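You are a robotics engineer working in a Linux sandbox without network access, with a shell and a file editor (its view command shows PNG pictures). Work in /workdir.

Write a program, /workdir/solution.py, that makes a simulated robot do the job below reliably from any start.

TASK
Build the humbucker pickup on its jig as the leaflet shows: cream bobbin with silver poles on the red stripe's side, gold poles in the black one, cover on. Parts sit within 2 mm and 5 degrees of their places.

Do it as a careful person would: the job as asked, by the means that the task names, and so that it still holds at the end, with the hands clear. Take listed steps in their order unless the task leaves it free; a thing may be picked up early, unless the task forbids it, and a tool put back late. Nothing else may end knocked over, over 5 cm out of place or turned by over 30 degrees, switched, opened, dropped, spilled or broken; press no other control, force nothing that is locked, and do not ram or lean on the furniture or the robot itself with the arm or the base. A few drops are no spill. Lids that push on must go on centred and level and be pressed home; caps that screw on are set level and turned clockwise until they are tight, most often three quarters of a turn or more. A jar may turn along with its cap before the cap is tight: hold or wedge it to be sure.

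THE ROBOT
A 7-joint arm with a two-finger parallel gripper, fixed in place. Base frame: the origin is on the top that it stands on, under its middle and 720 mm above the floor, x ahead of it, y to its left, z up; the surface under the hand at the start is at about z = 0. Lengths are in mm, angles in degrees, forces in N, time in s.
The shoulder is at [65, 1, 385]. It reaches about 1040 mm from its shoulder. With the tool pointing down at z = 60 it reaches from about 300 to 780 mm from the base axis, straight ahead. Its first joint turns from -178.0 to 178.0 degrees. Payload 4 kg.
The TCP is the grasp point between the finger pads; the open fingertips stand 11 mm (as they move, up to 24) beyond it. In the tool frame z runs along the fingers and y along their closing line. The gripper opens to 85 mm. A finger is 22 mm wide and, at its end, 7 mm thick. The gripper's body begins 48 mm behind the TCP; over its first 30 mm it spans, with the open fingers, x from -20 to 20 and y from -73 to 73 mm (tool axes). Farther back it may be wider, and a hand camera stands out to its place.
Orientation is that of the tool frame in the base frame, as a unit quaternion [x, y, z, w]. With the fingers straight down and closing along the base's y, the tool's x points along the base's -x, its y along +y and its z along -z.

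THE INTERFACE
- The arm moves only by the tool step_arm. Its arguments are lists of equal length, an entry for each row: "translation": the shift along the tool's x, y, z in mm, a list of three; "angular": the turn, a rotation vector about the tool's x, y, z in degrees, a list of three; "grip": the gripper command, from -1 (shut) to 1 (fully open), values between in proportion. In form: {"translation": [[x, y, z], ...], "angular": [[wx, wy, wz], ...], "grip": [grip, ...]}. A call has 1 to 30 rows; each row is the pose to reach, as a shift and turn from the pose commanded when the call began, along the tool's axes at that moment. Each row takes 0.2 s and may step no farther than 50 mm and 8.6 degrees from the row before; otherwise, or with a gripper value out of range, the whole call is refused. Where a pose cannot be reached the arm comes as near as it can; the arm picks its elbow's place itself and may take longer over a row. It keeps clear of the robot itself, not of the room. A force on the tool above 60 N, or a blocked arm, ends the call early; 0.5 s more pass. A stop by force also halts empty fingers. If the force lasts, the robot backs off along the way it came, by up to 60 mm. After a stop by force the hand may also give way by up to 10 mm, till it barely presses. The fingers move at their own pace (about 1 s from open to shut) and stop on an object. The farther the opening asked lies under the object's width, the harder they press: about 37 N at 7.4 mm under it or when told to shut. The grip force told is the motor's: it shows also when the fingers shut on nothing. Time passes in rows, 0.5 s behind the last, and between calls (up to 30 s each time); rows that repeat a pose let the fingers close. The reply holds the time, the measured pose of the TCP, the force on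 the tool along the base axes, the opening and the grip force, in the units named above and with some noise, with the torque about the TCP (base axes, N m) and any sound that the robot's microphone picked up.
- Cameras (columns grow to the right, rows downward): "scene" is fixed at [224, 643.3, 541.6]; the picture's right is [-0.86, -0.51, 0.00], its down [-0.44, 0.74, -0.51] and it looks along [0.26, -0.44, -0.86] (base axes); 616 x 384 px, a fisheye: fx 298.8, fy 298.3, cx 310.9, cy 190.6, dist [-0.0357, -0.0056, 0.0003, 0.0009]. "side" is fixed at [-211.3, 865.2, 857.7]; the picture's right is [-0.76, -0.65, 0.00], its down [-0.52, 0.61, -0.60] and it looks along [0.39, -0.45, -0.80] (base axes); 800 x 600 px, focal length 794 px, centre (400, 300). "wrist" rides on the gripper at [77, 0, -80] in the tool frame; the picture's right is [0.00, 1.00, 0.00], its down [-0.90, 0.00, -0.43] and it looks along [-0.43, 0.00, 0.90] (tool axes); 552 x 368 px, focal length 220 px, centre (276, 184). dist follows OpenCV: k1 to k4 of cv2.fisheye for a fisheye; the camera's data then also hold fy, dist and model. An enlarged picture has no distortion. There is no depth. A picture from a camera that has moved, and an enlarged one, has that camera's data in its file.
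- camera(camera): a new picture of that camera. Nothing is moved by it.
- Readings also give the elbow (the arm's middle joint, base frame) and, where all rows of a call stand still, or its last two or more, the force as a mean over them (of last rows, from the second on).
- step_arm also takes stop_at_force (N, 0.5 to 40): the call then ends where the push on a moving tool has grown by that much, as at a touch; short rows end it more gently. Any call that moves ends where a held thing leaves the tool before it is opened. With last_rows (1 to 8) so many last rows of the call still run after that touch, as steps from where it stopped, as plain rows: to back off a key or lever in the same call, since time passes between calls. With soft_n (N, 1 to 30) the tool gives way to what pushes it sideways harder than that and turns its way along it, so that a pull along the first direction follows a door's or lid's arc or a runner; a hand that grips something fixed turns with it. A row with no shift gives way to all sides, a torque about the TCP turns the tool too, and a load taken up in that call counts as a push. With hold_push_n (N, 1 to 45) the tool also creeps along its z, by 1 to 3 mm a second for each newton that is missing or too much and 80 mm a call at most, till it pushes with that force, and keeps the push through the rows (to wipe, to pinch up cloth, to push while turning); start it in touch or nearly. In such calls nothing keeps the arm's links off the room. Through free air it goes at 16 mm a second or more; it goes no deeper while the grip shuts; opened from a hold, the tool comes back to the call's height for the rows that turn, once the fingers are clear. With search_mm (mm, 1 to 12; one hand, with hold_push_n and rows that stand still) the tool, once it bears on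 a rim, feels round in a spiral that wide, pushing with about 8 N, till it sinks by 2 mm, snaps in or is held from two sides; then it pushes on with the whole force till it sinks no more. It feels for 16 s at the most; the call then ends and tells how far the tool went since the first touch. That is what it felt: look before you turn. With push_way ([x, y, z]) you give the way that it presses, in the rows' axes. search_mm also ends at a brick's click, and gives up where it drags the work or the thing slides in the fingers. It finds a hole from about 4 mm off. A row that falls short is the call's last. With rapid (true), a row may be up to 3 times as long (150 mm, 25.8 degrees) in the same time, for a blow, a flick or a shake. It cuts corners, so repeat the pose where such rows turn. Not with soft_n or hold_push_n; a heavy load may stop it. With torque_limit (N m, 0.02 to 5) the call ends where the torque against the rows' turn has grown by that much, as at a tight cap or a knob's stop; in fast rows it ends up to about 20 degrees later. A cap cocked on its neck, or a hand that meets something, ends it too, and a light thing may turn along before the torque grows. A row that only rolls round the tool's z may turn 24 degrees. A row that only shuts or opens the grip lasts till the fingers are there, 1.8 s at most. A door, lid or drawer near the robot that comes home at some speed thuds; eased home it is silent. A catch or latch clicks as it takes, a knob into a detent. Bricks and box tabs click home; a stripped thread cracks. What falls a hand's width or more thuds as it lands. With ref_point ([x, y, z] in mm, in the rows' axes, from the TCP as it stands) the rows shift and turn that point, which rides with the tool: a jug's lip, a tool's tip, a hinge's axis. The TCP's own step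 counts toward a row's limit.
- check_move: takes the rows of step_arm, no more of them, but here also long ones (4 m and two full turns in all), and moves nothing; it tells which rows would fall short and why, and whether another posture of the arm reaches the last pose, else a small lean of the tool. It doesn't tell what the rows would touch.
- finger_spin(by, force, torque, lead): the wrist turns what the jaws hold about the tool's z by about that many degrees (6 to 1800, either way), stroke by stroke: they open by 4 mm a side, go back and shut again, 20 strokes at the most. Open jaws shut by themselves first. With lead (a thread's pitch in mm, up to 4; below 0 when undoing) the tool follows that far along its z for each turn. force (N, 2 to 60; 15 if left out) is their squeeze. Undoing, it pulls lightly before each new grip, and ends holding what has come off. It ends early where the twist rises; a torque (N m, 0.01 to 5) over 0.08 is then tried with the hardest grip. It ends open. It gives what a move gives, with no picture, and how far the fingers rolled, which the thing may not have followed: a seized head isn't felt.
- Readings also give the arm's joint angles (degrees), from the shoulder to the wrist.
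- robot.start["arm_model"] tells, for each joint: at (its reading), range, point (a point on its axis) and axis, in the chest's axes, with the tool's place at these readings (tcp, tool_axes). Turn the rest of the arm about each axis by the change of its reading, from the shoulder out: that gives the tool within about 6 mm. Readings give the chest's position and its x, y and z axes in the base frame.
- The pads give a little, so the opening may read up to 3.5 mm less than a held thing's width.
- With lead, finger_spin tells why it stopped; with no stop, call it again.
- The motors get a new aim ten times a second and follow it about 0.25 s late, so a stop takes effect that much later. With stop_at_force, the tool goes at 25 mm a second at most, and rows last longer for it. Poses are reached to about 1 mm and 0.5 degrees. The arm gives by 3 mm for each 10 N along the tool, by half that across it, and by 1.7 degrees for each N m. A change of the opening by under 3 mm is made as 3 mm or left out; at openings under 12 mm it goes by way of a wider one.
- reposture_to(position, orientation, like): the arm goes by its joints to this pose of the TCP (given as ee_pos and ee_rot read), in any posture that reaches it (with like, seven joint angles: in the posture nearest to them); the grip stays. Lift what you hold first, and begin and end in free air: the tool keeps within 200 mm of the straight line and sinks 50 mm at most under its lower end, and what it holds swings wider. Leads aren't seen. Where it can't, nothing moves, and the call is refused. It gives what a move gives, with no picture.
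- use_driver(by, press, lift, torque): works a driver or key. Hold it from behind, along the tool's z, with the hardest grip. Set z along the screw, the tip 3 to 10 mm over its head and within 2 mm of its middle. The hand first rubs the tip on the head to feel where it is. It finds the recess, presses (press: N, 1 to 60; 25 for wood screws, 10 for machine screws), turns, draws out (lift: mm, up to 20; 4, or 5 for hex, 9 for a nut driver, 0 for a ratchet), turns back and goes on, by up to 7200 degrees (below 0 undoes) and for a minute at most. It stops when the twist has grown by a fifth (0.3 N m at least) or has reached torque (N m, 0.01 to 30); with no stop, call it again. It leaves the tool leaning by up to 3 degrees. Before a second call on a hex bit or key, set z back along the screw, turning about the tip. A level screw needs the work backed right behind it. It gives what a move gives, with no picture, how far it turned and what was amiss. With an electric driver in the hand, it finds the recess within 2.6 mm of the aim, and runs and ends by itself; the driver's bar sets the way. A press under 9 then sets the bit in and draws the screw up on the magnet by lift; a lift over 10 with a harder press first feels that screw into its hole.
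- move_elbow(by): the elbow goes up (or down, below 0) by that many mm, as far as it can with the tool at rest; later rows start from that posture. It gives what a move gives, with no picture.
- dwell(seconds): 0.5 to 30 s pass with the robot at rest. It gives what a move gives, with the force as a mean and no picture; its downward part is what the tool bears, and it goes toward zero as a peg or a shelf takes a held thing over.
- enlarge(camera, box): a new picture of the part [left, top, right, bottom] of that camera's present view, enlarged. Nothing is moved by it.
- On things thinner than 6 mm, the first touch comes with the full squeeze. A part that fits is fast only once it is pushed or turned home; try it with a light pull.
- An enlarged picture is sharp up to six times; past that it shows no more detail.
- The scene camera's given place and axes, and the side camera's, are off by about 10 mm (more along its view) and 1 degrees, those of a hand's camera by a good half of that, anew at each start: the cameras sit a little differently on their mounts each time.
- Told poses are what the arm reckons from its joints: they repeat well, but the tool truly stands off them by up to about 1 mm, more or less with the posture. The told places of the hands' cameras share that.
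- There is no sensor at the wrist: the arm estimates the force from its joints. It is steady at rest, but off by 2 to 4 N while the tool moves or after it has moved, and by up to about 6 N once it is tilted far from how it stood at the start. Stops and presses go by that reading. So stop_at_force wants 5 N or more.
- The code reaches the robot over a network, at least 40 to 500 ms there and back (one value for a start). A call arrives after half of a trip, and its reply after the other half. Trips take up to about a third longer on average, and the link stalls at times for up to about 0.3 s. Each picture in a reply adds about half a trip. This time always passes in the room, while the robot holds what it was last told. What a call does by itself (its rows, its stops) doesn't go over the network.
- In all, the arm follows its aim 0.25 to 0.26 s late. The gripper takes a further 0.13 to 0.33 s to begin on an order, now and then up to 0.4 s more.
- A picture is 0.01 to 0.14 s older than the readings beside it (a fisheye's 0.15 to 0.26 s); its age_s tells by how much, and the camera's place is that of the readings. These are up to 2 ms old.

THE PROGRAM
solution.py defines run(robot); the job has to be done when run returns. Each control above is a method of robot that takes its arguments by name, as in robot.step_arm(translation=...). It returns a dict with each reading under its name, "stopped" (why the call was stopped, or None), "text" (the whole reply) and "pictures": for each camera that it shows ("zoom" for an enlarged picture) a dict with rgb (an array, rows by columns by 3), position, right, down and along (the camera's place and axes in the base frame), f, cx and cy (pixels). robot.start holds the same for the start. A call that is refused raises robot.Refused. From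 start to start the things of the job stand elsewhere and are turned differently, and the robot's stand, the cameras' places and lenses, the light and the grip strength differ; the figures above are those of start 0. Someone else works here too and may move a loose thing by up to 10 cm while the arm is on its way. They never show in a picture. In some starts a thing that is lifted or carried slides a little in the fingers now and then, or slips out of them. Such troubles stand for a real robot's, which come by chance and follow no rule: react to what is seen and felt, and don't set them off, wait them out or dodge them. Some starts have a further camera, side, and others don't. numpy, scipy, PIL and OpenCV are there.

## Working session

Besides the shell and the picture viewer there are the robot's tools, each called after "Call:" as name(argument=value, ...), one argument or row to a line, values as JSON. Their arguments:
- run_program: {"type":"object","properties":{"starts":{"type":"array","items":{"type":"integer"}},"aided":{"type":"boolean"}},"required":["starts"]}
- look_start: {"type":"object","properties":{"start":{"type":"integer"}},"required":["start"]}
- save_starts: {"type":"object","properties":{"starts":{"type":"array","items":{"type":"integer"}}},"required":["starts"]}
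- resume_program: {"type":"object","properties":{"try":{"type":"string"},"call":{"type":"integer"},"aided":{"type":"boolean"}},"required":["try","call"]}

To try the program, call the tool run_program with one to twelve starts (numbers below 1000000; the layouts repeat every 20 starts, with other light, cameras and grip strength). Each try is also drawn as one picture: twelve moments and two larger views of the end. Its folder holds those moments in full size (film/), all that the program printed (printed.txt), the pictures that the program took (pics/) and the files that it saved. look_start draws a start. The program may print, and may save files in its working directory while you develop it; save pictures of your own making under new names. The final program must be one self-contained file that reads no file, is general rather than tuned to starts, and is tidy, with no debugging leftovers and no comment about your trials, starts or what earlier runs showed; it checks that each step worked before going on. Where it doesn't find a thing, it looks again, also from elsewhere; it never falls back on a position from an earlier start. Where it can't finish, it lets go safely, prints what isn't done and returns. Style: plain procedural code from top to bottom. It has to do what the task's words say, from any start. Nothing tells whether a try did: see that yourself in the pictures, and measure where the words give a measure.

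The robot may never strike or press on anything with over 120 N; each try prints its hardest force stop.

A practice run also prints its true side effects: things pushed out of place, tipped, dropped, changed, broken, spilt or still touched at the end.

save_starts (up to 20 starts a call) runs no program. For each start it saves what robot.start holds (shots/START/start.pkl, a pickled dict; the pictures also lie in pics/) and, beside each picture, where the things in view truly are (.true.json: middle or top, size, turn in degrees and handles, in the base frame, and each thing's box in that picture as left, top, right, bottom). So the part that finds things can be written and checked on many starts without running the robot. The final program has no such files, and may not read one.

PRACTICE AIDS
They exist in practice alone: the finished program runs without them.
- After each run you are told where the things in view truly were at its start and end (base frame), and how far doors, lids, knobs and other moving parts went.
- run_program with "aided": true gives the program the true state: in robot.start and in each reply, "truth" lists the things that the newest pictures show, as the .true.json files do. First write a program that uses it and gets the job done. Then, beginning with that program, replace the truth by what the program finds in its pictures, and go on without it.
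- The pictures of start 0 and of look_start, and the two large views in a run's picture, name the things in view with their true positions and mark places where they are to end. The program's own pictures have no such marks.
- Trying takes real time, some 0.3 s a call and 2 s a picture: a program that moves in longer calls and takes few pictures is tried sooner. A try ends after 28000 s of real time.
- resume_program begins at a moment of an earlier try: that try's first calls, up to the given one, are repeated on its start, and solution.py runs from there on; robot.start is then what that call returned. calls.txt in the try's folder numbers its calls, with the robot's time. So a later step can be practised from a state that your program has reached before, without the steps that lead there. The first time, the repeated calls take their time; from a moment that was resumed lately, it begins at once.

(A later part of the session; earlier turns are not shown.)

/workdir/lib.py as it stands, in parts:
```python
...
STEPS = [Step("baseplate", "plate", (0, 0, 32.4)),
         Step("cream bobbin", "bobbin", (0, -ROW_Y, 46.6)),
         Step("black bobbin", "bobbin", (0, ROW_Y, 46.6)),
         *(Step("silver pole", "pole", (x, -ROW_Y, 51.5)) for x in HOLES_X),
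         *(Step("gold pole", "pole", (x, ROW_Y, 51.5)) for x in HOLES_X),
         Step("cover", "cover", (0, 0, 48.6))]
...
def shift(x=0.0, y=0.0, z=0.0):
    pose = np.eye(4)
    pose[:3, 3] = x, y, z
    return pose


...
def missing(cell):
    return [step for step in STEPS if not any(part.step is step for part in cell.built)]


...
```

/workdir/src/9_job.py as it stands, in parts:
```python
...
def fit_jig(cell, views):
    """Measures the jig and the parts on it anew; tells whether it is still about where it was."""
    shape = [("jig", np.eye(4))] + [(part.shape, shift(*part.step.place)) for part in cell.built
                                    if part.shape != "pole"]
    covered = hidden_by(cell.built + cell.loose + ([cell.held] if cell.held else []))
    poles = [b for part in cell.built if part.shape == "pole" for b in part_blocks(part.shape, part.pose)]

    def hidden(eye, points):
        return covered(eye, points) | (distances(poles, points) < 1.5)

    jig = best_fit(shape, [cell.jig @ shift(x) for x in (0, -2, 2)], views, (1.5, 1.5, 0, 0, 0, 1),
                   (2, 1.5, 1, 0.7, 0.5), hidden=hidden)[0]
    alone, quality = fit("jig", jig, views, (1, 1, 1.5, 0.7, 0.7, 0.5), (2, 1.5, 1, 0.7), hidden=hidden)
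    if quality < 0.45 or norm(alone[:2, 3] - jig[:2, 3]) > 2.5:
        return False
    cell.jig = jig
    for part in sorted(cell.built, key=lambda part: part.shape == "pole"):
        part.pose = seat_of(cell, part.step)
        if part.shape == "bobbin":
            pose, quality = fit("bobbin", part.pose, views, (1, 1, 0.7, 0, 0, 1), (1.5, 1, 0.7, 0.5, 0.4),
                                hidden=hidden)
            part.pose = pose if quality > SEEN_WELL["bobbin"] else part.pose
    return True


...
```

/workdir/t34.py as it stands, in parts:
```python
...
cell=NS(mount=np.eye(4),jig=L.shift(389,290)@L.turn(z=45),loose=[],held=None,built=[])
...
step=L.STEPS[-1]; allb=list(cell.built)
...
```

```bash
cd /workdir && cat src/7_parts.py src/8_planning.py; cat t34.py; cat dev_common.py dev_job.py
```

```text
# ---------------------------------------------------------------- finding loose parts

# A lying pole: its rim and streaks, and crosswise strokes past its ends that count against longer edges.
POLE_SIDE = np.vstack([rectangle(0, 0, 0, SIZE["pole"][2], 2 * POLE_RADIUS, 1, 1)]
                      + [segment((-8, y, 0), (8, y, 0), 8) for y in (-2.5, 0, 2.5)]
                      + [segment((x, -6, 0), (x, 6, 0), 5) for x in (-19, -16, -13, 13, 16, 19)])
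FACES = {"plate": np.vstack([PLATE_RIM, PLATE_HOLES]), "bobbin": BOBBIN_FACE,
         "cover": np.vstack([COVER_RIM, COVER_HOLES]), "edgewise": outline("edgewise", np.array([0, 0, 200]))}


def bobbin_name(views, pose):
    """Tells cream from black by the face's brightness against the whole picture's."""
    face = apply(pose, [(x, y, 0) for x in (-19.2, 0, 19.2) for y in (-6, 0, 6)])
    shades = [colour[1] / np.median(view.rgb[..., 1]) for view in views
              if (colour := colour_at(view, face)) is not None]
    return "cream bobbin" if min(shades, default=0) > 1.1 else "black bobbin"


def goldness(views, pose):
    """How much less blue the pole reflects than the things round it do."""
    skin = apply(pose, np.vstack([arc(0, 0, z, 3, 12)[:, :3] for z in (-1, -3, -6, -9, -12, -15)]))
    around = apply(shift(*middle_of("pole", pose)), arc(0, 0, 0, 17, 24)[:, :3])
    values = []
    for view in views:
        rgb = [sample(view.rgb, to_pixels(view, apply(inv(view.pose), points))) for points in (skin, around)]
        yellow = [np.log((colours[:, 1] + 8) / (colours[:, 2] + 8)) for colours in rgb]
        values.append(np.percentile(yellow[0], 70) - np.median(yellow[1]))
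    return float(np.mean(values))


def as_part(shape, pose, quality, views):
    if shape == "pole":
        name = "gold pole" if goldness(views, pose) > 0.3 else "silver pole"
    else:
        name = {"plate": "baseplate", "edgewise": "bobbin", "cover": "cover"}.get(shape) or bobbin_name(views, pose)
    return SimpleNamespace(name=name, shape=shape, pose=pose, quality=quality, close_up=False, step=None)


def core_of(part):
    """Points well inside a part."""
    length, width, height = SIZE[part.shape]
    return apply(part.pose, list(product(np.linspace(-0.5, 0.5, 5) * max(length - 10, 0),
                                         np.linspace(-0.5, 0.5, 3) * max(width - 21, 0),
                                         np.array([-0.2, -0.5, -0.8]) * height)))


def overlap(part, other):
    gap = distances(part_blocks(other.shape, other.pose)[:1], core_of(part)).min()
    apart = norm(middle_of(part.shape, part.pose) - middle_of(other.shape, other.pose))
    return gap < (2 if part.shape == "pole" else 0) or apart < 7


def within(frame, half_size, part, margin=0.0):
    return (np.abs(apply(inv(frame), middle_of(part.shape, part.pose))[:2]) < np.add(half_size, margin)).all()


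def best_apart(parts):
    """Of parts that would take up the same room, keeps the one that is seen best."""
    kept = []
    for part in sorted(parts, key=lambda part: (part.shape == "pole", -part.quality)):
        if not any(overlap(part, other) for other in kept):
            kept.append(part)
    return kept


def fit_flat_part(shape, guess, views):
    """The best fit of a flat part near this guess, at whatever height and lean it lies."""
    ray = guess[:3, 3] - views[0].pose[:3, 3]
    best = guess, 0.0
    for roll, higher in product((0, -22, 22), (0, -7, 7)):
        start = shift(*ray / ray[2] * higher) @ guess @ turn(x=roll)
        best = max(best, fit(shape, start, views, (5, 5, 6, 12, 8, 4), (4, 3, 2, 1.5, 1, 0.7)),
                   key=lambda result: result[1])
        if best[1] > 0.83:
            break
    return best


def levelled(cell, part):
    """Takes the small errors of height and lean out of a part that lies flat on a level floor."""
    length, width, height = SIZE[part.shape]
    middle = middle_of(part.shape, part.pose)
    if part.shape == "pole" and tilt_of(part.pose) > 78:
        floor = floor_height(cell, apply(part.pose, [(0, 0, -3), (0, 0, 3 - height)])).max()
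        if abs(middle[2] - POLE_RADIUS - floor) < 3:
            heading = yaw_of(part.pose @ turn(y=-90))
            part.pose = shift(*middle[:2], floor + POLE_RADIUS) @ turn(z=heading) @ turn(y=90) @ shift(z=height / 2)
    elif part.shape != "pole" and tilt_of(part.pose) < 8:
        sole = box_points((-length / 2.8, -width / 6, 0), (length / 2.8, width / 6, 0), 3)
        floor = floor_height(cell, apply(part.pose, sole)).max()
        if abs(part.pose[2, 3] - height - floor) < 2.5:
            part.pose = shift(*part.pose[:2, 3], floor + height) @ turn(z=yaw_of(part.pose))
    return part


def find_flat_parts(cell, views, frame, half_size, shapes, levels):
    """The loose parts of these shapes in the patch, with their tops near one of these heights."""
    found = []
    for shape, level, pair in product(sorted(shapes), levels, (views, views[::-1])):
        grid = plan_grid(frame, np.add(half_size, 40), 1.2, level - 4 * (shape == "plate"))
        score, yaws = match(softened(edge_field(pair[0], grid)[0], 0.8), FACES[shape], 1.2, range(0, 180, 3))
        for index in peaks(score, 10, 0.28, 3):
            guess = SimpleNamespace(shape=shape, pose=shift(*grid[index]) @ turn(z=yaw_of(frame) + yaws[index]))
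            if not any(part.quality > 0.8 and overlap(guess, part) for part in found):
                found.append(as_part(shape, *fit_flat_part(shape, guess.pose, pair), views))
    return [levelled(cell, part) for part in found if part.quality > 0.5 and within(frame, half_size, part, 15)
            and distances(fixtures(cell), core_of(part)).min() > -2.5
            and not any(overlap(part, built) for built in cell.built)]


def pole_quality(pose, views):
    """How well all views bear out a pole: its outline, and its top face or the streaks along its side."""
    outlines, marks = [], []
    for view in views:
        if not in_sight(view, apply(pose, [(0, 0, 0), (0, 0, -10)])).all():
            return 0.0
        own, score = fit("pole", pose, [view], (0.6, 0.6, 0, 0, 0, 0), (0.8, 0.5), shift(*middle_of("pole", pose)))
        outlines.append(score)
        if tilt_of(pose) < 10:
            marks.append(support("pole top", own, [view]))
        else:
            streaks = [support("streaks", own @ shift(z=z), [view]) for z in (0, -20, 20)]
            marks.append(streaks[0] - max(0, *streaks[1:]) / 2)
    return (np.mean(outlines) + min(marks)) / 2


def fit_pole(guess, views):
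    spread = (1.5, 1.5, 0.5, 0, 0, 0) if tilt_of(guess) < 10 else (2, 2, 2, 8, 8, 8)
    pose = fit("pole", guess, views, spread, (2, 1.5, 1, 0.7, 0.5), shift(*middle_of("pole", guess)))[0]
    return pose, pole_quality(pose, views)


def pole_guesses(cell, views, frame, half_size):
    """Poses of what may be poles, standing, lying or leaning on the surfaces in the patch."""
    step, length = 0.85, SIZE["pole"][2]
    ground = plan_grid(frame, half_size, step, 0)
    free = ~behind_leaflet(cell, ground)
    surface = np.maximum(floor_height(cell, ground), covered_height(cell, ground)).astype(np.float32)
    lowest, highest = (near(surface, np.ones((21, 21))) for near in (cv2.erode, cv2.dilate))

    def search(edges, height, yaws, allowed, least):
        if not (allowed & free).any():
            return []
        grid = plan_grid(frame, half_size, step, height)
        scores, angles = zip(*(match(softened(edge_field(view, grid)[0], 0.6), edges, step, yaws) for view in views))
        yaw = yaw_of(frame) + np.angle(np.exp(2j * np.radians(angles)).sum(0), deg=True) / 2
        score = (np.mean(scores, axis=0) + np.min(scores, axis=0)) / 2 * (allowed & free)
        return [(index, shift(*grid[index]) @ turn(z=yaw[index])) for index in peaks(score, 6 / step, least, 8)]

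    for level in np.unique(surface):
        allowed = cv2.dilate((surface == level).astype(np.uint8), np.ones((7, 7))) > 0
        for _, guess in search(POLE_TOP, level + length, [0], allowed, 0.2):
            yield guess
    for level in np.arange(0, surface.max() + 2.3, 4.5):
        allowed = (lowest < level + 2.3) & (highest > level - 2.3)
        for index, guess in search(POLE_SIDE, level + POLE_RADIUS, range(0, 180, 12), allowed, 0.2):
            for lean in (0, -35, 35) if highest[index] > lowest[index] else (0,):
                pose = guess @ turn(y=90 + lean) @ shift(z=length / 2)
                if support("streaks", pose, views) > 0.2:
                    yield pose


def known_rings(cell):
    """The middles of the holes and of the fitted poles' tops, which can pass for a loose pole's top."""
    rings = [apply(cell.board, (*hole, RACK_TOP)) for hole in RACK_HOLES]
    rings += [apply(part.pose, (x, 0, 4.9)) for part in cell.built if part.shape == "bobbin" for x in HOLES_X]
    for part in cell.loose + cell.built:
        rows = {"bobbin": (0,), "cover": (-ROW_Y, ROW_Y)}.get(part.shape, ())
        rings += [apply(part.pose, (x, y, 0)) for x in HOLES_X for y in rows]
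    return np.array(rings)


def off_line(points, view, target):
    """How near the line of sight to the target passes any of the points."""
    eye = view.pose[:3, 3]
    return min((norm(np.cross(point - eye, target - eye)) / norm(target - eye) for point in points), default=np.inf)


def find_poles(cell, views, frame, half_size):
    """The poles in the patch, without those that would stick in something or repeat a clearer one."""
    solid = fixtures(cell) + [b for part in cell.loose + cell.built if part.shape != "pole"
                              for b in part_blocks(part.shape, part.pose)]
    fits = [fit_pole(guess, views) for guess in pole_guesses(cell, views, frame, half_size)]
    found = []
    for pose, quality in sorted(fits, key=lambda result: -result[1]):
        if quality < 0.25 or distances(solid, apply(pose, [(0, 0, z) for z in (-5, -7, -9.5)])).min() < 3:
            continue
        if tilt_of(pose) < 10 and all(off_line(known_rings(cell), view, pose[:3, 3]) < 2 for view in views):
            continue
        clearer = [middle_of("pole", part.pose) for part in found]
        if all(off_line(clearer, view, middle_of("pole", pose)) > 6 for view in views):
            found.append(levelled(cell, as_part("pole", pose, quality, views)))
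    return best_apart(found)


def missing(cell):
    return [step for step in STEPS if not any(part.step is step for part in cell.built)]


def may_be(name, other):
    """Whether two names can mean the same part; a bobbin on its side is just a "bobbin"."""
    return name in other or other in name


def shortfall(cell, name, least_quality):
    """How many of the parts of this name that are still needed have not been seen that well."""
    return (sum(may_be(step.name, name) for step in missing(cell))
            - sum(may_be(part.name, name) and part.quality > least_quality for part in cell.loose))


def inspect(cell, patches, half_size, height, slant=0.35, levels=(21, 35, 50)):
    """Looks at these patches of the bench, and renews what is known of the loose parts in them."""
    set_opening(cell, FULL_OPENING)
    seen = []
    for frame in patches:
        with suppress(Trouble):
            seen.append((look_twice(cell, frame, np.add(half_size, 14), height, slant), frame, half_size))
    cell.loose = [part for part in cell.loose
                  if not any(within(frame, half_size, part, -3) for _, frame, _ in seen)]
    shapes = {step.shape for step in missing(cell)} - {"pole"}
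    for patch in seen:
        cell.loose = best_apart(cell.loose + find_flat_parts(cell, *patch, shapes, levels))
    for patch in seen:
        if shortfall(cell, "bobbin", 0.6) > 0:
            cell.loose = best_apart(cell.loose + find_flat_parts(cell, *patch, ["edgewise"], levels))
    for patch in seen:
        cell.loose = best_apart(cell.loose + find_poles(cell, *patch))
    cell.loose = [part for part in cell.loose if part.quality > (0.45 if part.shape == "pole" else 0.75)
                  or shortfall(cell, part.name, part.quality) > 0]


def patch_at(cell, point):
    return shift(*point[:2], 15) @ turn(z=yaw_of(cell.board))


def look_closely(cell, point, shape):
    """Inspects the bench round the point; from other angles if it has been inspected before."""
    half_size, height = ((50, 38), 150) if shape == "pole" else ((80, 60), 200)
    repeats = sum(norm(point[:2] - before[:2]) < 15 for before in cell.looked_at)
    cell.looked_at.append(point)
    patch = patch_at(cell, point) @ turn(z=(0, 25, -25, 50, -50)[repeats % 5])
    inspect(cell, [patch], half_size, height, (0.35, 0.25, 0.45)[repeats % 3])
    for part in cell.loose:
        part.close_up |= within(patch, half_size, part, -3)


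def survey(cell):
    """Looks over the board and the bench round it; wider and from other places each time."""
    if cell.surveys < 2:
        xs, ys, slant = (205, 0, -205), (-115, 65), 0.35 - 0.1 * cell.surveys
    else:
        stagger = (0, 50, -50, 25, -25)[(cell.surveys - 2) % 5]
        xs, ys = np.add((300, 100, -100, -300), stagger), np.add((-215, -40, 110), stagger / 2)
        slant = 0.45 - 0.15 * (cell.surveys % 2)
    patches = [cell.board @ shift(x, y, 15) for row, y in enumerate(ys) for x in xs[::(-1) ** row]]
    inspect(cell, patches, (105, 92), 250, slant, (21, 35, 50) if cell.surveys else (21,))
    cell.surveys += 1


def look_for(cell, wanted, point):
    """Looks round this point, and wider if a part like the wanted one has gone from there."""
    look_closely(cell, point, wanted.shape)
    if shortfall(cell, wanted.name, 0.33) > 0:
        inspect(cell, [patch_at(cell, point)], (112, 105), 270)


# ---------------------------------------------------------------- planning grasps and placings

GRIP_DEPTHS = {"plate": (6, 4, 2.4), "bobbin": (8, 4.4, 3.2), "edgewise": (7, 5),
               "pole": (8, 6, 4.2), "cover": (9, 6, 4)}
ENGAGEMENT = {"plate": 8.7, "bobbin": 10.0, "pole": 14.0, "cover": 14.0}
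PAD_HALF_WIDTH, TURNING_LEAN, TOPPLING_LEAN = 11.0, 50.0, 46.0
REGRASP_COST = 6.0


def hand_gap(blocks, openings, tools):
    return min(clearance(blocks, hand_balls(opening), tools) for opening in openings)


def way_out(tool):
    """The most upward direction in which the fingers can leave what is between them."""
    way = np.array([0, 0, 1]) - tool[:3, 1] * tool[2, 1]
    return way / norm(way)


def squared(shape, in_hand, opening):
    """The pose in the hand that a part takes once the jaws have shut on it to this opening."""
    middle = middle_of(shape, in_hand)
    up = in_hand[:3, 2] * (-1 if in_hand[2, 2] > 0 else 1)
    lie = turn(y=np.degrees(np.arctan2(-up[0], -up[2]))) @ turn(x=180)
    if shape == "pole" and opening > 15:
        lie = turn(z=-90) @ turn(y=-90)
    return shift(middle[0], 0, middle[2]) @ lie @ shift(z=SIZE[shape][2] / 2)


def upright_grasps(part):
    """Ways to take a part from above: cost, whether to regrasp, width between the pads, fingertips' pose."""
    _, width, height = SIZE[part.shape]
    if part.shape == "pole":
        yaws, alongs, rolls = range(0, 360, 15), (0, -5, 5), (0,)
    else:
        yaws, alongs = (0, 180), (0, -12, 12, -24, 24)
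        rolls = range(-35, 36, 5) if tilt_of(part.pose) > 4 else (0, -6, 6, -12, 12)
    for yaw, along, roll, pitch in product(yaws, alongs, rolls, (0, -8, 8, -16, 16, -24, 24)):
        askew = abs(roll) > 8
        depths = [height / 2 + more for more in (5, 3.5, 2, 0.5)] if askew else GRIP_DEPTHS[part.shape]
        for rank, depth in enumerate(depths):
            bite = depth - width / 2 * abs(np.sin(np.radians(roll)))
            cost = (abs(pitch) / 10 + abs(roll) / 5 + abs(along) / max(alongs) * 1.5 + rank * 0.7
                    + 3 * max(0, 3.2 - bite))
            tips = (part.pose @ turn(z=yaw) @ shift(along, 0, -height / 2) @ turn(x=roll)
                    @ shift(z=height / 2 - depth) @ turn(y=pitch) @ turn(x=180))
            yield cost, askew or part.shape == "edgewise", width, tips


def lying_grasps(part):
    """The same for a pole that lies or leans: at a slant by one end, to turn it upright, else square on."""
    middle, width = middle_of("pole", part.pose), SIZE["pole"][1]
    for end, facing, (rank, below) in product((1, -1), (0, 180), enumerate((3.7, 3.0))):
        axis = part.pose[:3, 2] * end
        slope = np.degrees(np.arcsin(axis[2]))
        along_pole = shift(*middle) @ turn(z=np.degrees(np.arctan2(axis[1], axis[0]))) @ turn(y=-slope)
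        for lean, corner in product((TURNING_LEAN, TURNING_LEAN + 10, TURNING_LEAN - 5), (4.5, 6, 3)):
            if lean - slope <= TURNING_LEAN + 3:
                cost = abs(lean - TURNING_LEAN) / 8 + abs(corner - 4.5) / 3 + rank + facing / 90
                yield cost, True, width, (along_pole @ shift(corner, 0, -below) @ turn(y=lean)
                                          @ shift(-PAD_HALF_WIDTH) @ turn(z=180 - facing) @ turn(x=180))
        for lean, along in product((0, 10, 20), (0, 4, 8)):
            yield (5 + lean / 10 + along / 5 + rank, True, width,
                   along_pole @ shift(along, 0, -below) @ turn(y=lean) @ turn(z=facing) @ turn(x=180))
    yield from pinches(part)


def pinches(part):
    """The same from above, by its ends or askew, for a pole that has rolled against something."""
    skin = apply(part.pose, np.vstack([arc(0, 0, -z, POLE_RADIUS, 24)[:, :3]
                                       for z in np.linspace(0, SIZE["pole"][2], 20)]))
    above = shift(*middle_of("pole", part.pose)) @ turn(z=yaw_of(part.pose @ turn(y=-90)))
    radius, bearing = to_polar(above)[:2]
    lean = turn(*turn(z=bearing)[:3, 1] * np.degrees((np.clip(radius, 272, 705) - radius) / WRIST_TO_TCP))
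    for angle, along in product(range(0, 360, 10), np.arange(-15, 15.1, 1.5)):
        pads = above @ turn(z=angle) @ shift(along)
        x, y, _ = apply(inv(pads), skin).T
        between = np.abs(x) < PAD_HALF_WIDTH
        bite = np.ptp(x[between]) if between.any() else 0
        for rank, below in enumerate((3.7, 2.5, 1.5) if bite > 4 else ()):
            cost = 8 + abs((angle + 45) % 90 - 45) / 15 + max(0, 9 - bite) / 2 + abs(along) / 15 + rank
            tips = pads @ shift(0, (y[between].min() + y[between].max()) / 2, -below) @ turn(x=180)
            tips[:3, :3] = lean[:3, :3] @ tips[:3, :3]
            yield cost, True, round(np.ptp(y[between])), tips


def grasps(cell, part, seat):
    """Plans for taking the part, the best first; those that can seat it at once are preferred."""
    width = SIZE[part.shape][1]
    lying = part.shape == "pole" and tilt_of(part.pose) > 10
    plans = []
    for cost, regrasp, span, tips in (lying_grasps if lying else upright_grasps)(part):
        goal = tips @ shift(z=-tip_reach(width))
        stop = shift(*way_out(goal) * 34) @ goal
        turning = abs(to_polar(goal)[5] - to_polar(cell.aim)[5]) / 400
        cost += strain(goal) + turning + REGRASP_COST * regrasp
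        plans.append(SimpleNamespace(cost=cost, goal=goal, stop=stop, regrasp=regrasp, span=span))
    others, itself = obstacles(cell, without=part), part_blocks(part.shape, part.pose)[:1]

    def surcharge(plan):
        way = line_to(plan.stop, plan.goal, 12)
        if strain(plan.stop, 10) == np.inf or hand_gap(others, {width, plan.span}, plan.goal) < 0.6:
            return np.inf
        gaps = {opening: min(hand_gap(others, [opening], way) + 0.5, hand_gap(itself, [opening], plan.goal) - 0.5, 3.5)
                for opening in (plan.span + spare for spare in (4, 6, 10, 15))}
        plan.opening = max(gaps, key=gaps.get)
        if gaps[plan.opening] < 1.1:
            return np.inf
        later = 3.0 * sum(alike(plan.goal, mishap, 15, 20) for mishap in cell.mishaps)
        if not plan.regrasp:
            in_hand = squared(part.shape, inv(plan.goal) @ part.pose, width)
            later += min([REGRASP_COST] + [placing.cost for placing in placings(cell, part, in_hand, seat)])
        return max(0, 3.5 - gaps[plan.opening]) / 2 + later

    return cheapest(plans, surcharge)


def placings(cell, part, in_hand, seat):
    """Plans for bringing a held part to its seat; play tells how far over it the fingers must stop."""
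    width = SIZE[part.shape][1]
    blocks, plans = obstacles(cell, without=part), []
    for yaw in (0, 180, 90, -90) if part.shape == "pole" else (0, 180):
        seated = seat @ turn(z=yaw) @ inv(in_hand)
        if tilt_of(seated) > 30 or strain(seated) == np.inf:
            continue
        for play in np.arange(-3, ENGAGEMENT[part.shape] - 3.9):
            goal = shift(z=play) @ seated
            if hand_gap(blocks, [width, width + 5], goal) > 0.5:
                plans.append(SimpleNamespace(cost=strain(seated) + (abs(yaw) == 90) * 1.5, yaw=yaw, play=play,
                                             goal=goal, stop=shift(z=ENGAGEMENT[part.shape] + 14) @ seated))
                break
    return sorted(plans, key=lambda plan: plan.cost)


def resting_places(cell, part):
    """Plans for setting a held part down on the board or just before it, upright if the hand can.

    A bobbin on its side is leant over so far that it falls flat."""
    length, width, height = SIZE[part.shape]
    upright = tilt_of(part.in_hand) < 95 - TURNING_LEAN + 3
    lie = shift(z=height) if upright else shift(z=POLE_RADIUS) @ turn(y=90) @ shift(z=height / 2)
    if not upright and (lie @ inv(part.in_hand))[2, 2] > 0:
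        lie = lie @ turn(z=180)
    if part.shape == "edgewise":
        lie = shift(y=height / 2) @ turn(x=TOPPLING_LEAN) @ shift(0, width / 2, height)
    load, plans = load_balls(part.shape, part.in_hand), []
    for floor, ys in ((BOARD_TOP, range(-70, 71, 14)), (0, (-140, -160))):
        raised = [b for b in obstacles(cell) if b.top > floor + 1]
        for x, y in product(range(-230, 231, 20), ys):
            spot = cell.board @ shift(x, y, floor)
            room = min(distances(raised, apply(spot, (0, 0, 3))), 270 - abs(x), abs(abs(y) - 100) + 12)
            cost = (max(0, 45 + length / 3 - room) / 8 + abs(to_polar(spot)[0] - (420 if upright else 500)) / 120
                    + norm(spot[:2, 3] - cell.aim[:2, 3]) / 400 + (floor == 0) * 1.5)
            for yaw in range(0, 360, 30 if upright else 180) if room > width / 2 + 14 else ():
                goal = spot @ turn(z=yaw) @ lie @ inv(part.in_hand)
                if (floor_height(cell, apply(goal, load[:, :3])) == floor).all():
                    plans.append(SimpleNamespace(cost=cost + strain(goal) + abs(to_polar(goal)[5]) / 180,
                                                 goal=goal, stop=shift(z=30) @ goal, raised=raised))

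    def surcharge(plan):
        gap = min(hand_gap(plan.raised, [width + 12], plan.goal), clearance(plan.raised, load, plan.goal) - 6)
        return max(0, 12 - gap) / 4 if gap > 4 else np.inf

    return cheapest(plans, surcharge)


import sys,glob,json,numpy as np
import lib as L
from PIL import Image
from types import SimpleNamespace as NS
from numpy.linalg import inv,norm
np.set_printoptions(precision=2,suppress=True,linewidth=200,floatmode='fixed')
def view(f,mount=np.eye(4),opening=85.0):
    j=json.load(open(f[:-4]+'.json')); j=j.get('camera',j) if isinstance(j.get('camera'),dict) else j
    v=L.make_view(dict(j,rgb=np.array(Image.open(f).convert('RGB'))),mount,opening=opening); v.tool=v.told@inv(L.NOMINAL_MOUNT); return v
r='runs/028_start701'; fs=sorted(glob.glob(r+'/pics/*_zoom.png'))
cell=NS(mount=np.eye(4),jig=L.shift(389,290)@L.turn(z=45),loose=[],held=None,built=[])
L.calibrate(cell,[view(f) for f in fs[:7]]); j0=cell.jig; print(L.to_vector(j0))
for s in L.STEPS: cell.built.append(NS(shape=s.shape,name=s.name,step=s,pose=cell.jig@L.shift(*s.place)))
step=L.STEPS[-1]; allb=list(cell.built)
for names,op in (((402,),54),((407,410),85),((413,416),85)):
    vs=[view(f'{r}/pics/{n}_zoom.png',cell.mount,op) for n in names]
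    cell.built=list(allb)
    ok=L.fit_jig(cell,vs); print(names,ok,L.to_vector(inv(j0)@cell.jig))
    cell.built=allb[:-1]
    p=L.seen_at_seat(cell,step,vs)
    print('   ',p and (L.to_vector(inv(L.seat_of(cell,step))@p.pose),p.quality),L.is_seated(cell,step,p))
    hidden=L.hidden_by(cell.built); seat=L.seat_of(cell,step)
    for z in (0,3,6,9):
        pose,q=L.fit('cover',seat@L.shift(z=z),vs,(0.8,0.8,1.5,2,2,0.8),(1.5,1,.7,.5),hidden=hidden); print('      ',z,L.to_vector(inv(seat)@pose),round(q,2))
    face=L.apply(L.seat_of(cell,L.STEPS[1]),[(x,y,0) for x in (-19.2,0,19.2) for y in (-6,0,6)])
    print('      shades',[L.colour_at(v,face)[1]/np.median(v.rgb[...,1]) for v in vs])

# ================================================================ dev hooks
import pickle, time, traceback
np.set_printoptions(precision=2, suppress=True, linewidth=200)
def log(*a):
    with open('log.txt', 'a') as f: print(*a, file=f)
def P(pose): return f"{pose[:3,3].round(1)} yaw {yaw_of(pose):.1f} tilt {tilt_of(pose):.1f}"
def pack(view):
    return dict(rgb=view.rgb.astype(np.uint8), told=view.told, pose=view.pose, tool=view.tool, opening=view.opening, focal=view.focal, centre=view.centre)
_send = send
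def send(cell, poses, **options):
    s = _send(cell, poses, **options); r = cell.reading
    log(f"   send n{len(poses)} t{r['clock']} {P(poses[-1])} err {(cell.tool[:3,3]-poses[-1][:3,3]).round(1)} F{r['force']} w{r['grip_width']} q{[round(a) for a in r['joint angles']]}", options or '', s or '')
    return s
_arm_can = arm_can
def arm_can(cell, poses):
    stride = int(np.ceil(len(poses) / 28))
    try: t = cell.robot.check_move(**as_rows(cell, poses[::-stride][::-1]))["text"]
    except cell.robot.Refused as e: t = f'fall short: refused {e}'
    if 'fall short' in t: log('   CHECK', P(poses[-1]), t[:260])
    return 'fall short' not in t

# ---- dev: log of the whole job
SHOTS = []; EVENTS = []; CTX = []
def truth_near(cell, name, point):
    best = None
    for t in cell.reading.get('truth', []) or []:
        if all(w in t['name'] for w in name.split()) and 'centre' in t:
            d = np.subtract(point, t['centre'])
            if best is None or norm(d) < norm(best[0]): best = d, t
    return '' if best is None else f" | off truth {best[0].round(1)} yaw {best[1].get('yaw')} tilt {best[1].get('tilt')}"
def PP(cell, part):
    return f"{part.name} q{part.quality:.2f} {P(part.pose @ turn(y=-90 * (part.shape == 'pole' and tilt_of(part.pose) > 45)))}{' LYING' * int(tilt_of(part.pose) > 45)}" + truth_near(cell, part.name, middle_of(part.shape, part.pose))
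_snap = snap
def snap(cell, corners):
    v = _snap(cell, corners); v.index = len(SHOTS)
    SHOTS.append(dict(pack(v), ctx=list(CTX), truth=cell.reading.get('truth')))
    log(f"   snap #{v.index} {CTX[-1:]} f{v.focal[0]:.0f}")
    return v
_fit = fit
def fit(shape, guess, views, spread, reaches, frame=None, hidden=None):
    pose, q = _fit(shape, guess, views, spread, reaches, frame, hidden)
    if CTX and CTX[-1] in LOGGED_FITS:
        log(f"     fit {shape if isinstance(shape, str) else 'assembly'} #{[v.index for v in views]} q{q:.2f} moved {to_vector(inv(guess) @ pose)}")
        EVENTS.append(dict(ctx=CTX[-1], shape=shape, guess=guess, pose=pose, q=q, views=[v.index for v in views]))
    return pose, q
LOGGED_FITS = {'confirm', 'measure_in_hand', 'fit_jig', 'seen_at_seat', 'off_centre'}
def traced(name, after=None):
    f = globals().get(name)
    if f is None: return
    def g(cell, *a, **k):
        CTX.append(name); t0 = time.process_time()
        log(f"{' ' * (len(CTX) - 1)}> {name} t{cell.reading['clock']}", *[x.name if hasattr(x, 'name') else x for x in a if hasattr(x, 'name') or isinstance(x, str)])
        try:
            r = f(cell, *a, **k)
        except Trouble as e:
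            log(f"{' ' * (len(CTX) - 1)}! {name}: {e}"); raise
        finally:
            CTX.pop()
        if after: after(cell, r, *a)
        if time.process_time() - t0 > 3: log(f"{' ' * len(CTX)}  ({name} cpu {time.process_time() - t0:.0f})")
        return r
    globals()[name] = g
def show_loose(cell, *_):
    for p in sorted(cell.loose, key=lambda p: p.name): log('    loose', PP(cell, p))
traced('find_station', lambda c, r: log('station', P(c.jig), '| board', P(inv(c.jig) @ c.board), '| leaflet', P(inv(c.jig) @ c.leaflet), '| mount', to_vector(c.mount), truth_near(c, 'jig', apply(c.jig, (0, 0, 24)))))
traced('inspect', show_loose)
traced('lower_in', lambda c, r, plan, seat: log('    lowered', r, '', 'play', plan.play, 'off', (inv(seat) @ c.tool @ c.held.in_hand)[:3, 3]))
traced('off_centre', lambda c, r, *_: log('    off centre', c.jig[:2, :2].T @ r, 'tool', P(c.tool)))
traced('confirm', lambda c, r, p: log('    confirmed', PP(c, p)))
traced('measure_in_hand', lambda c, r: log('    in hand', r, to_vector(c.held.in_hand @ turn(x=180)), PP(c, c.held)))
traced('fit_jig', lambda c, r, *_: log('    jig', r, P(c.jig), truth_near(c, 'jig', apply(c.jig, (0, 0, 24)))))
traced('seen_at_seat', lambda c, r, s, *_: log('    at seat', None if r is None else f'{to_vector(inv(seat_of(c, s)) @ r.pose)} ' + PP(c, r)))
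for _name in 'survey pick insert set_down try_step clear_up let_go look_closely look_for examine look_at_jig press_home'.split(): traced(_name)
_travel = travel
def travel(cell, plans):
    plan = _travel(cell, plans)
    extra = {k: (round(float(v), 1) if not isinstance(v, (bool, np.bool_)) else v) for k, v in vars(plan).items() if np.ndim(v) == 0}
    if CTX[-1:] != ['inspect'] and CTX[-1:] != ['find_station']: log('    plan', extra, 'goal', P(plan.goal))
    return plan
_new_cell = new_cell
def new_cell(robot):
    global CELL
    CELL = _new_cell(robot); return CELL
_run = run
def run(robot):
    try: _run(robot)
    except Exception: log(traceback.format_exc()); print('CRASH')
    c = CELL
    log('END t', c.reading['clock'], 'cpu', round(time.process_time()), 'built', len(c.built), 'shots', len(SHOTS))
    pickle.dump(dict(shots=SHOTS, events=EVENTS, jig=c.jig, board=c.board, leaflet=c.leaflet, mount=c.mount), open('job.pkl', 'wb'))
```

```bash
cd /workdir && python3 - <<'E'
import re
p='src/9_job.py'; s=open(p).read()
old='''    shape = [("jig", np.eye(4))] + [(part.shape, shift(*part.step.place)) for part in cell.built
                                    if part.shape != "pole"]
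'''
new='''    uncovered = [part for part in cell.built if part.shape != "pole"] if STEPS[-1] in missing(cell) else []
    shape = [("jig", np.eye(4))] + [(part.shape, shift(*part.step.place)) for part in uncovered]
'''
assert old in s
open(p,'w').write(s.replace(old,new))
E
./build.sh dev_common.py dev_job.py && python3 t34.py; cat t33.py; cat lg.sh
```

```text
[389.26 290.15   0.00   0.00   0.00  44.99]
(402,) True [-0.39 -0.05  0.00  0.00  0.00 -0.00]
    (array([ 0.53,  0.56, -0.33,  0.10, -0.41, -0.26]), 0.8045206853636988) True
       0 [ 0.53  0.56 -0.33  0.10 -0.41 -0.26] 0.8
       3 [-1.40  0.57  0.53 -0.05  0.35 -0.16] 0.34
       6 [-0.37 -0.60  5.56 -0.31  0.50 -0.07] 0.03
       9 [ 0.28  0.20  9.17  0.24  0.01 -0.25] -0.02
      shades [np.float32(0.3717082)]
(407, 410) True [ 0.02  0.05  0.00  0.00  0.00 -0.06]
    (array([-0.15,  0.29, -0.30,  0.34, -0.29, -0.35]), 0.7681929939323002) True
       0 [-0.15  0.29 -0.30  0.34 -0.29 -0.35] 0.77
       3 [-0.17  0.21 -0.16  0.56 -0.35 -0.35] 0.77
       6 [ 0.40  0.23  5.25  0.15 -0.27 -0.36] 0.21
       9 [ 0.30  0.25  7.87  0.23 -0.08 -0.22] 0.06
      shades [np.float32(0.54375), np.float32(0.4673698)]
(413, 416) True [ 0.13  0.20  0.00  0.00  0.00 -0.06]
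    (array([-0.15,  0.34, -0.36,  0.32, -0.29, -0.26]), 0.7877772778272629) True
       0 [-0.15  0.34 -0.36  0.32 -0.29 -0.26] 0.79
       3 [ 0.20 -0.07  0.94 -0.25 -1.12 -0.44] 0.6
       6 [ 0.12  0.25  6.60  0.11  0.77 -0.20] 0.1
       9 [-0.77  0.06  8.62  0.65  0.92 -0.21] 0.04
      shades [np.float32(0.4549513), np.float32(0.54004854)]
# insertion outcome against the offset believed with the old (picture) and the new (reading) tool pose
import re,sys,glob,pickle,numpy as np
np.set_printoptions(precision=2,suppress=True,linewidth=200,floatmode='fixed')
def arr(s): return np.array(s.split(),float)
rows=[]
for r in sorted(g for p in sys.argv[1:] for g in glob.glob(f'runs/{p}*/job.pkl')):
    d=pickle.load(open(r,'rb')); J=d['jig'][:3,:3]; felt=False
    for l in open(r.replace('job.pkl','log.txt')):
        m=re.match(r'   send n\d+ t[\d.]+ \[([^\]]*)\] yaw.*err \[([^\]]*)\]',l)
        if m: pos=arr(m[1])+arr(m[2]); felt|='hold_push' in l
        m=re.match(r' *> insert t[\d.]+ (.*)',l)
        if m: name=m[1].split()[-1]; k=0
        m=re.match(r"   snap #(\d+) \['measure_in_hand",l)
        if m: T=d['shots'][int(m[1])]['tool']; diff=T[:3,3]-pos; felt=False
        m=re.match(r'    lowered (\w+) .*off \[([^\]]*)\]',l)
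        if m:
            off=J@arr(m[2]); R=T[:3,:3]; k+=1
            off[2]=0; dd=diff.copy(); dd[2]=0
            if not felt: rows.append((r.split('/')[1],name,k,m[1]=='True',(R.T@off)[:2],(R.T@(off+dd))[:2]))
print(len(rows))
for name in ('baseplate','bobbin','pole','cover'):
    for skip in (True,):
        S=[x for x in rows if x[1]==name and '715' not in x[0]]
        ok=np.array([x[3] for x in S]); A=np.array([x[4] for x in S]); B=np.array([x[5] for x in S])
        print(name,len(S),'first-try misses',sum(not x[3] for x in S if x[2]==1),'of',sum(x[2]==1 for x in S))
        print('   ok   old',A[ok].mean(0),A[ok].std(0),' new',B[ok].mean(0),B[ok].std(0))
        for x in S:
            if not x[3]: print('   miss',x[0],x[2],'old',x[4],'new',x[5])
from scipy.optimize import minimize
print()
for names in (('pole',),('baseplate','bobbin')):
  for col,label in ((4,'old'),(5,'new')):
    S=[x for x in rows if x[1] in names and '715' not in x[0]]
    ok=np.array([x[3] for x in S]); B=np.array([x[col] for x in S])
    def nll(p):
        z=(p[2]-np.linalg.norm(B-p[:2],axis=1))/abs(p[3]); return np.logaddexp(0,np.where(ok,-z,z)).sum()+(p[:2]**2).sum()/2/0.3**2
    r=minimize(nll,[0,0,1,.2],method='Nelder-Mead'); print(names,label,r.x,round(r.fun,1))
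#!/bin/bash
# lg.sh run [pattern]: short log
grep -v "^   send\|snap #\|     fit \|cpu [0-9]*)" /workdir/runs/$1/log.txt | cut -c1-${W:-200}
```

Call:
run_program(
  starts=[715,2,701,803,806,809],
)

```text
start 715: the program ran to its end; ended at 690 s after 426 calls; force stops 0; side effects: none; picture: runs/034_start715/film.png
truly, at the start (base frame, mm): brass baseplate middle [18.0, -272.0, 25.0], turned 135.0 degrees; wound cream bobbin middle [-127.0, -288.0, 16.0], turned 19.0 degrees; wound black bobbin middle [-76.0, -332.0, 16.0], turned -152.0 degrees; silver pole piece middle [340.0, -490.0, 10.0], turned -90.0 degrees; silver pole piece middle [312.0, -498.0, 9.0], turned -113.0 degrees; silver pole piece middle [122.0, -327.0, 19.0], turned 55.0 degrees; silver pole piece middle [20.0, -338.0, 19.0], turned -103.0 degrees; gold pole piece middle [276.0, -571.0, 23.0], turned 135.0 degrees; gold pole piece middle [244.0, -668.0, 5.0], turned 45.0 degrees; gold pole piece middle [150.0, -247.0, 10.0], turned -10.0 degrees; gold pole piece middle [131.0, -295.0, 10.0], turned 156.0 degrees; black pickup cover middle [76.0, -540.0, 17.0], turned -66.0 degrees; pickup jig middle [99.0, -424.0, 24.0], turned 135.0 degrees; pickup parts board middle [92.0, -431.0, 9.0], turned 135.0 degrees
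truly, at the end (base frame, mm): brass baseplate middle [99.0, -424.0, 36.0], turned 135.0 degrees; wound cream bobbin middle [107.0, -415.0, 39.0], turned 135.0 degrees; wound black bobbin middle [91.0, -431.0, 39.0], turned -45.0 degrees; silver pole piece middle [113.0, -422.0, 42.0], turned -106.0 degrees; silver pole piece middle [87.0, -395.0, 42.0], turned -150.0 degrees; silver pole piece middle [127.0, -436.0, 42.0], turned 153.0 degrees; silver pole piece middle [100.0, -409.0, 42.0], turned -91.0 degrees; gold pole piece middle [111.0, -451.0, 42.0], turned -135.0 degrees; gold pole piece middle [71.0, -411.0, 42.0], turned -1.0 degrees; gold pole piece middle [98.0, -438.0, 42.0], turned -34.0 degrees; gold pole piece middle [84.0, -424.0, 42.0], turned 150.0 degrees; black pickup cover middle [99.0, -424.0, 41.0], turned -45.0 degrees; pickup jig middle [99.0, -424.0, 24.0], turned 135.0 degrees; pickup parts board middle [92.0, -431.0, 9.0], turned 135.0 degrees; pickup leaflet middle [-100.0, -602.0, 133.0], turned 139.0 degrees; blue flannel middle [-305.0, -233.0, 17.0], its own corners [[-232.0, -264.0, 1.0], [-272.0, -161.0, 2.0], [-389.0, -181.0, 7.0], [-300.0, -342.0, 3.0]], 30% lying open
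The pickup is built.

start 2: the program ran to its end; ended at 531 s after 352 calls; force stops 0; side effects: none; picture: runs/034_start2/film.png
truly, at the start (base frame, mm): brass baseplate middle [18.0, -272.0, 25.0], turned 135.0 degrees; wound cream bobbin middle [-28.0, -318.0, 16.0], turned 135.0 degrees; wound black bobbin middle [-126.0, -337.0, 16.0], turned 176.0 degrees; silver pole piece middle [353.0, -496.0, 10.0], turned -163.0 degrees; silver pole piece middle [162.0, -545.0, 19.0], turned 158.0 degrees; silver pole piece middle [250.0, -428.0, 10.0], turned 48.0 degrees; silver pole piece middle [136.0, -314.0, 10.0], turned 113.0 degrees; gold pole piece middle [187.0, -535.0, 19.0], turned -150.0 degrees; gold pole piece middle [308.0, -494.0, 10.0], turned -146.0 degrees; gold pole piece middle [255.0, -491.0, 23.0], turned 135.0 degrees; gold pole piece middle [209.0, -441.0, 19.0], turned -95.0 degrees; black pickup cover middle [218.0, -619.0, 17.0], turned -31.0 degrees
truly, at the end (base frame, mm): brass baseplate middle [99.0, -424.0, 36.0], turned 135.0 degrees; wound cream bobbin middle [106.0, -416.0, 39.0], turned 135.0 degrees; wound black bobbin middle [91.0, -431.0, 39.0], turned -45.0 degrees; silver pole piece middle [86.0, -396.0, 42.0], turned 173.0 degrees; silver pole piece middle [127.0, -436.0, 42.0], turned -125.0 degrees; silver pole piece middle [113.0, -423.0, 42.0], turned 29.0 degrees; silver pole piece middle [100.0, -409.0, 42.0], turned 125.0 degrees; gold pole piece middle [98.0, -438.0, 42.0], turned -149.0 degrees; gold pole piece middle [84.0, -425.0, 42.0], turned 147.0 degrees; gold pole piece middle [111.0, -451.0, 42.0], turned -135.0 degrees; gold pole piece middle [71.0, -411.0, 42.0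], turned -85.0 degrees; black pickup cover middle [98.0, -424.0, 41.0], turned -45.0 degrees; pickup jig middle [99.0, -424.0, 24.0], turned 135.0 degrees; pickup parts board middle [92.0, -431.0, 9.0], turned 135.0 degrees; pickup leaflet middle [-54.0, -637.0, 133.0], turned 137.0 degrees
The pickup is built.

start 701: the program ran to its end; ended at 678 s after 352 calls; force stops 0; side effects: none; picture: runs/034_start701/film.png
truly, at the start (base frame, mm): brass baseplate middle [541.0, 371.0, 25.0], turned 45.0 degrees; wound cream bobbin middle [562.0, 467.0, 16.0], turned 133.0 degrees; wound black bobbin middle [443.0, 433.0, 16.0], turned 166.0 degrees; silver pole piece middle [337.0, 8.0, 10.0], turned -150.0 degrees; silver pole piece middle [314.0, 78.0, 10.0], turned 106.0 degrees; silver pole piece middle [434.0, 233.0, 19.0], turned -113.0 degrees; silver pole piece middle [541.0, 255.0, 10.0], turned -24.0 degrees; gold pole piece middle [160.0, 189.0, 19.0], turned 27.0 degrees; gold pole piece middle [300.0, 230.0, 19.0], turned -81.0 degrees; gold pole piece middle [322.0, 134.0, 23.0], turned 45.0 degrees; gold pole piece middle [421.0, 198.0, 19.0], turned 179.0 degrees; black pickup cover middle [233.0, 279.0, 17.0], turned 65.0 degrees
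truly, at the end (base frame, mm): brass baseplate middle [389.0, 289.0, 36.0], turned 45.0 degrees; wound cream bobbin middle [396.0, 282.0, 39.0], turned 45.0 degrees; wound black bobbin middle [381.0, 297.0, 39.0], turned -135.0 degrees; silver pole piece middle [390.0, 275.0, 42.0], turned -103.0 degrees; silver pole piece middle [416.0, 302.0, 42.0], turned -162.0 degrees; silver pole piece middle [377.0, 261.0, 42.0], turned -176.0 degrees; silver pole piece middle [403.0, 288.0, 42.0], turned 4.0 degrees; gold pole piece middle [388.0, 304.0, 42.0], turned 8.0 degrees; gold pole piece middle [361.0, 277.0, 42.0], turned -2.0 degrees; gold pole piece middle [374.0, 291.0, 42.0], turned 60.0 degrees; gold pole piece middle [401.0, 317.0, 42.0], turned -169.0 degrees; black pickup cover middle [389.0, 290.0, 41.0], turned 45.0 degrees; pickup jig middle [389.0, 290.0, 24.0], turned 45.0 degrees; pickup parts board middle [382.0, 297.0, 9.0], turned 45.0 degrees; pickup leaflet middle [171.0, 457.0, 133.0], turned 50.0 degrees; blue flannel middle [581.0, 693.0, 17.0], its own corners [[550.0, 621.0, 1.0], [652.0, 661.0, 2.0], [633.0, 778.0, 7.0], [472.0, 689.0, 3.0]], 30% lying open
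The pickup is built.

start 803: the program ran to its end; ended at 575 s after 350 calls; force stops 0; side effects: none; picture: runs/034_start803/film.png
truly, at the start (base frame, mm): brass baseplate middle [80.0, 255.0, 25.0], turned -90.0 degrees; wound cream bobbin middle [165.0, 226.0, 16.0], turned 31.0 degrees; wound black bobbin middle [225.0, 487.0, 16.0], turned 93.0 degrees; silver pole piece middle [67.0, 649.0, 23.0], turned -90.0 degrees; silver pole piece middle [138.0, 645.0, 19.0], turned 169.0 degrees; silver pole piece middle [117.0, 515.0, 19.0], turned 119.0 degrees; silver pole piece middle [60.0, 408.0, 19.0], turned -40.0 degrees; gold pole piece middle [156.0, 529.0, 19.0], turned 75.0 degrees; gold pole piece middle [67.0, 613.0, 23.0], turned -90.0 degrees; gold pole piece middle [58.0, 499.0, 19.0], turned -61.0 degrees; gold pole piece middle [-16.0, 328.0, 10.0], turned -81.0 degrees; black pickup cover middle [195.0, 595.0, 17.0], turned -90.0 degrees; pickup leaflet middle [376.0, 362.0, 133.0], turned -93.0 degrees; pickup jig middle [130.0, 420.0, 24.0], turned -90.0 degrees; pickup parts board middle [140.0, 420.0, 9.0], turned -90.0 degrees
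truly, at the end (base frame, mm): brass baseplate middle [130.0, 420.0, 36.0], turned -90.0 degrees; wound cream bobbin middle [119.0, 420.0, 39.0], turned 90.0 degrees; wound black bobbin middle [141.0, 420.0, 39.0], turned 90.0 degrees; silver pole piece middle [119.0, 449.0, 42.0], turned -1.0 degrees; silver pole piece middle [119.0, 410.0, 42.0], turned 162.0 degrees; silver pole piece middle [119.0, 391.0, 42.0], turned 117.0 degrees; silver pole piece middle [119.0, 430.0, 42.0], turned -48.0 degrees; gold pole piece middle [141.0, 430.0, 42.0], turned 75.0 degrees; gold pole piece middle [140.0, 410.0, 42.0], turned -105.0 degrees; gold pole piece middle [140.0, 391.0, 42.0], turned -74.0 degrees; gold pole piece middle [141.0, 449.0, 42.0], turned -16.0 degrees; black pickup cover middle [130.0, 420.0, 41.0], turned -90.0 degrees; pickup jig middle [130.0, 420.0, 24.0], turned -90.0 degrees; pickup parts board middle [140.0, 420.0, 9.0], turned -90.0 degrees; pickup leaflet middle [376.0, 362.0, 133.0], turned -93.0 degrees
The pickup is built.

start 806: the program ran to its end; ended at 649 s after 417 calls; force stops 0; side effects: none; picture: runs/034_start806/film.png
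truly, at the start (base frame, mm): brass baseplate middle [305.0, -130.0, 25.0], turned -180.0 degrees; wound cream bobbin middle [305.0, -195.0, 16.0], turned -180.0 degrees; wound black bobbin middle [308.0, -275.0, 16.0], turned -33.0 degrees; silver pole piece middle [699.0, -117.0, 23.0], turned -180.0 degrees; silver pole piece middle [704.0, -241.0, 19.0], turned 41.0 degrees; silver pole piece middle [524.0, -96.0, 19.0], turned 83.0 degrees; silver pole piece middle [576.0, -185.0, 19.0], turned -67.0 degrees; gold pole piece middle [725.0, -269.0, 19.0], turned -90.0 degrees; gold pole piece middle [640.0, -95.0, 19.0], turned 49.0 degrees; gold pole piece middle [405.0, -99.0, 19.0], turned -76.0 degrees; gold pole piece middle [556.0, -109.0, 19.0], turned -14.0 degrees; black pickup cover middle [616.0, -295.0, 16.0], turned -171.0 degrees; pickup leaflet middle [470.0, -440.0, 133.0], turned 180.0 degrees; pickup jig middle [470.0, -180.0, 24.0], turned 180.0 degrees; pickup parts board middle [470.0, -190.0, 9.0], turned 180.0 degrees; blue flannel middle [49.0, -330.0, 17.0], its own corners [[122.0, -300.0, 1.0], [22.0, -256.0, 2.0], [-47.0, -353.0, 7.0], [129.0, -404.0, 3.0]], 30% lying open
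truly, at the end (base frame, mm): brass baseplate middle [470.0, -180.0, 36.0], turned -180.0 degrees; wound cream bobbin middle [469.0, -169.0, 39.0], turned -180.0 degrees; wound black bobbin middle [469.0, -191.0, 39.0], turned 0.0 degrees; silver pole piece middle [479.0, -169.0, 42.0], turned 164.0 degrees; silver pole piece middle [498.0, -169.0, 42.0], turned 140.0 degrees; silver pole piece middle [460.0, -169.0, 42.0], turned 160.0 degrees; silver pole piece middle [440.0, -169.0, 42.0], turned -77.0 degrees; gold pole piece middle [479.0, -191.0, 42.0], turned -90.0 degrees; gold pole piece middle [441.0, -191.0, 42.0], turned 40.0 degrees; gold pole piece middle [460.0, -191.0, 42.0], turned -93.0 degrees; gold pole piece middle [498.0, -191.0, 42.0], turned 75.0 degrees; black pickup cover middle [470.0, -180.0, 41.0], turned -180.0 degrees; pickup jig middle [470.0, -180.0, 24.0], turned 180.0 degrees; pickup parts board middle [470.0, -190.0, 9.0], turned 180.0 degrees; pickup leaflet middle [470.0, -440.0, 133.0], turned 180.0 degrees
Trying again: a move was stopped: stopped in row 7: the held thing left the tool; the commanded pose is now the measured one.
The pickup is built.

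start 809: the program ran to its end; ended at 676 s after 398 calls; force stops 0; side effects: none; picture: runs/034_start809/film.png
truly, at the start (base frame, mm): brass baseplate middle [180.0, 255.0, 25.0], turned -90.0 degrees; wound cream bobbin middle [249.0, 215.0, 16.0], turned 95.0 degrees; wound black bobbin middle [349.0, 197.0, 13.0], turned 103.0 degrees; silver pole piece middle [120.0, 638.0, 10.0], turned 119.0 degrees; silver pole piece middle [209.0, 613.0, 23.0], turned -90.0 degrees; silver pole piece middle [114.0, 265.0, 10.0], turned -151.0 degrees; silver pole piece middle [91.0, 349.0, 10.0], turned -127.0 degrees; gold pole piece middle [236.0, 611.0, 19.0], turned 140.0 degrees; gold pole piece middle [277.0, 559.0, 19.0], turned 74.0 degrees; gold pole piece middle [121.0, 341.0, 10.0], turned 45.0 degrees; gold pole piece middle [119.0, 304.0, 10.0], turned 173.0 degrees; black pickup cover middle [319.0, 644.0, 17.0], turned 33.0 degrees; pickup jig middle [230.0, 420.0, 24.0], turned -90.0 degrees; pickup parts board middle [240.0, 420.0, 9.0], turned -90.0 degrees
truly, at the end (base frame, mm): brass baseplate middle [230.0, 420.0, 36.0], turned -90.0 degrees; wound cream bobbin middle [219.0, 419.0, 39.0], turned 90.0 degrees; wound black bobbin middle [241.0, 419.0, 39.0], turned 90.0 degrees; silver pole piece middle [219.0, 390.0, 42.0], turned 116.0 degrees; silver pole piece middle [220.0, 429.0, 42.0], turned -89.0 degrees; silver pole piece middle [220.0, 448.0, 42.0], turned -94.0 degrees; silver pole piece middle [219.0, 409.0, 42.0], turned -131.0 degrees; gold pole piece middle [241.0, 428.0, 42.0], turned 132.0 degrees; gold pole piece middle [241.0, 390.0, 42.0], turned 75.0 degrees; gold pole piece middle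 [241.0, 410.0, 42.0], turned -29.0 degrees; gold pole piece middle [241.0, 448.0, 42.0], turned -110.0 degrees; black pickup cover middle [230.0, 420.0, 41.0], turned 90.0 degrees; pickup jig middle [230.0, 420.0, 24.0], turned -90.0 degrees; pickup parts board middle [240.0, 420.0, 9.0], turned -90.0 degrees; pickup leaflet middle [488.0, 368.0, 133.0], turned -91.0 degrees; blue flannel middle [380.0, -1.0, 17.0], its own corners [[350.0, 72.0, 1.0], [306.0, -28.0, 2.0], [403.0, -97.0, 7.0], [454.0, 79.0, 3.0]], 30% lying open
The pickup is built.
```

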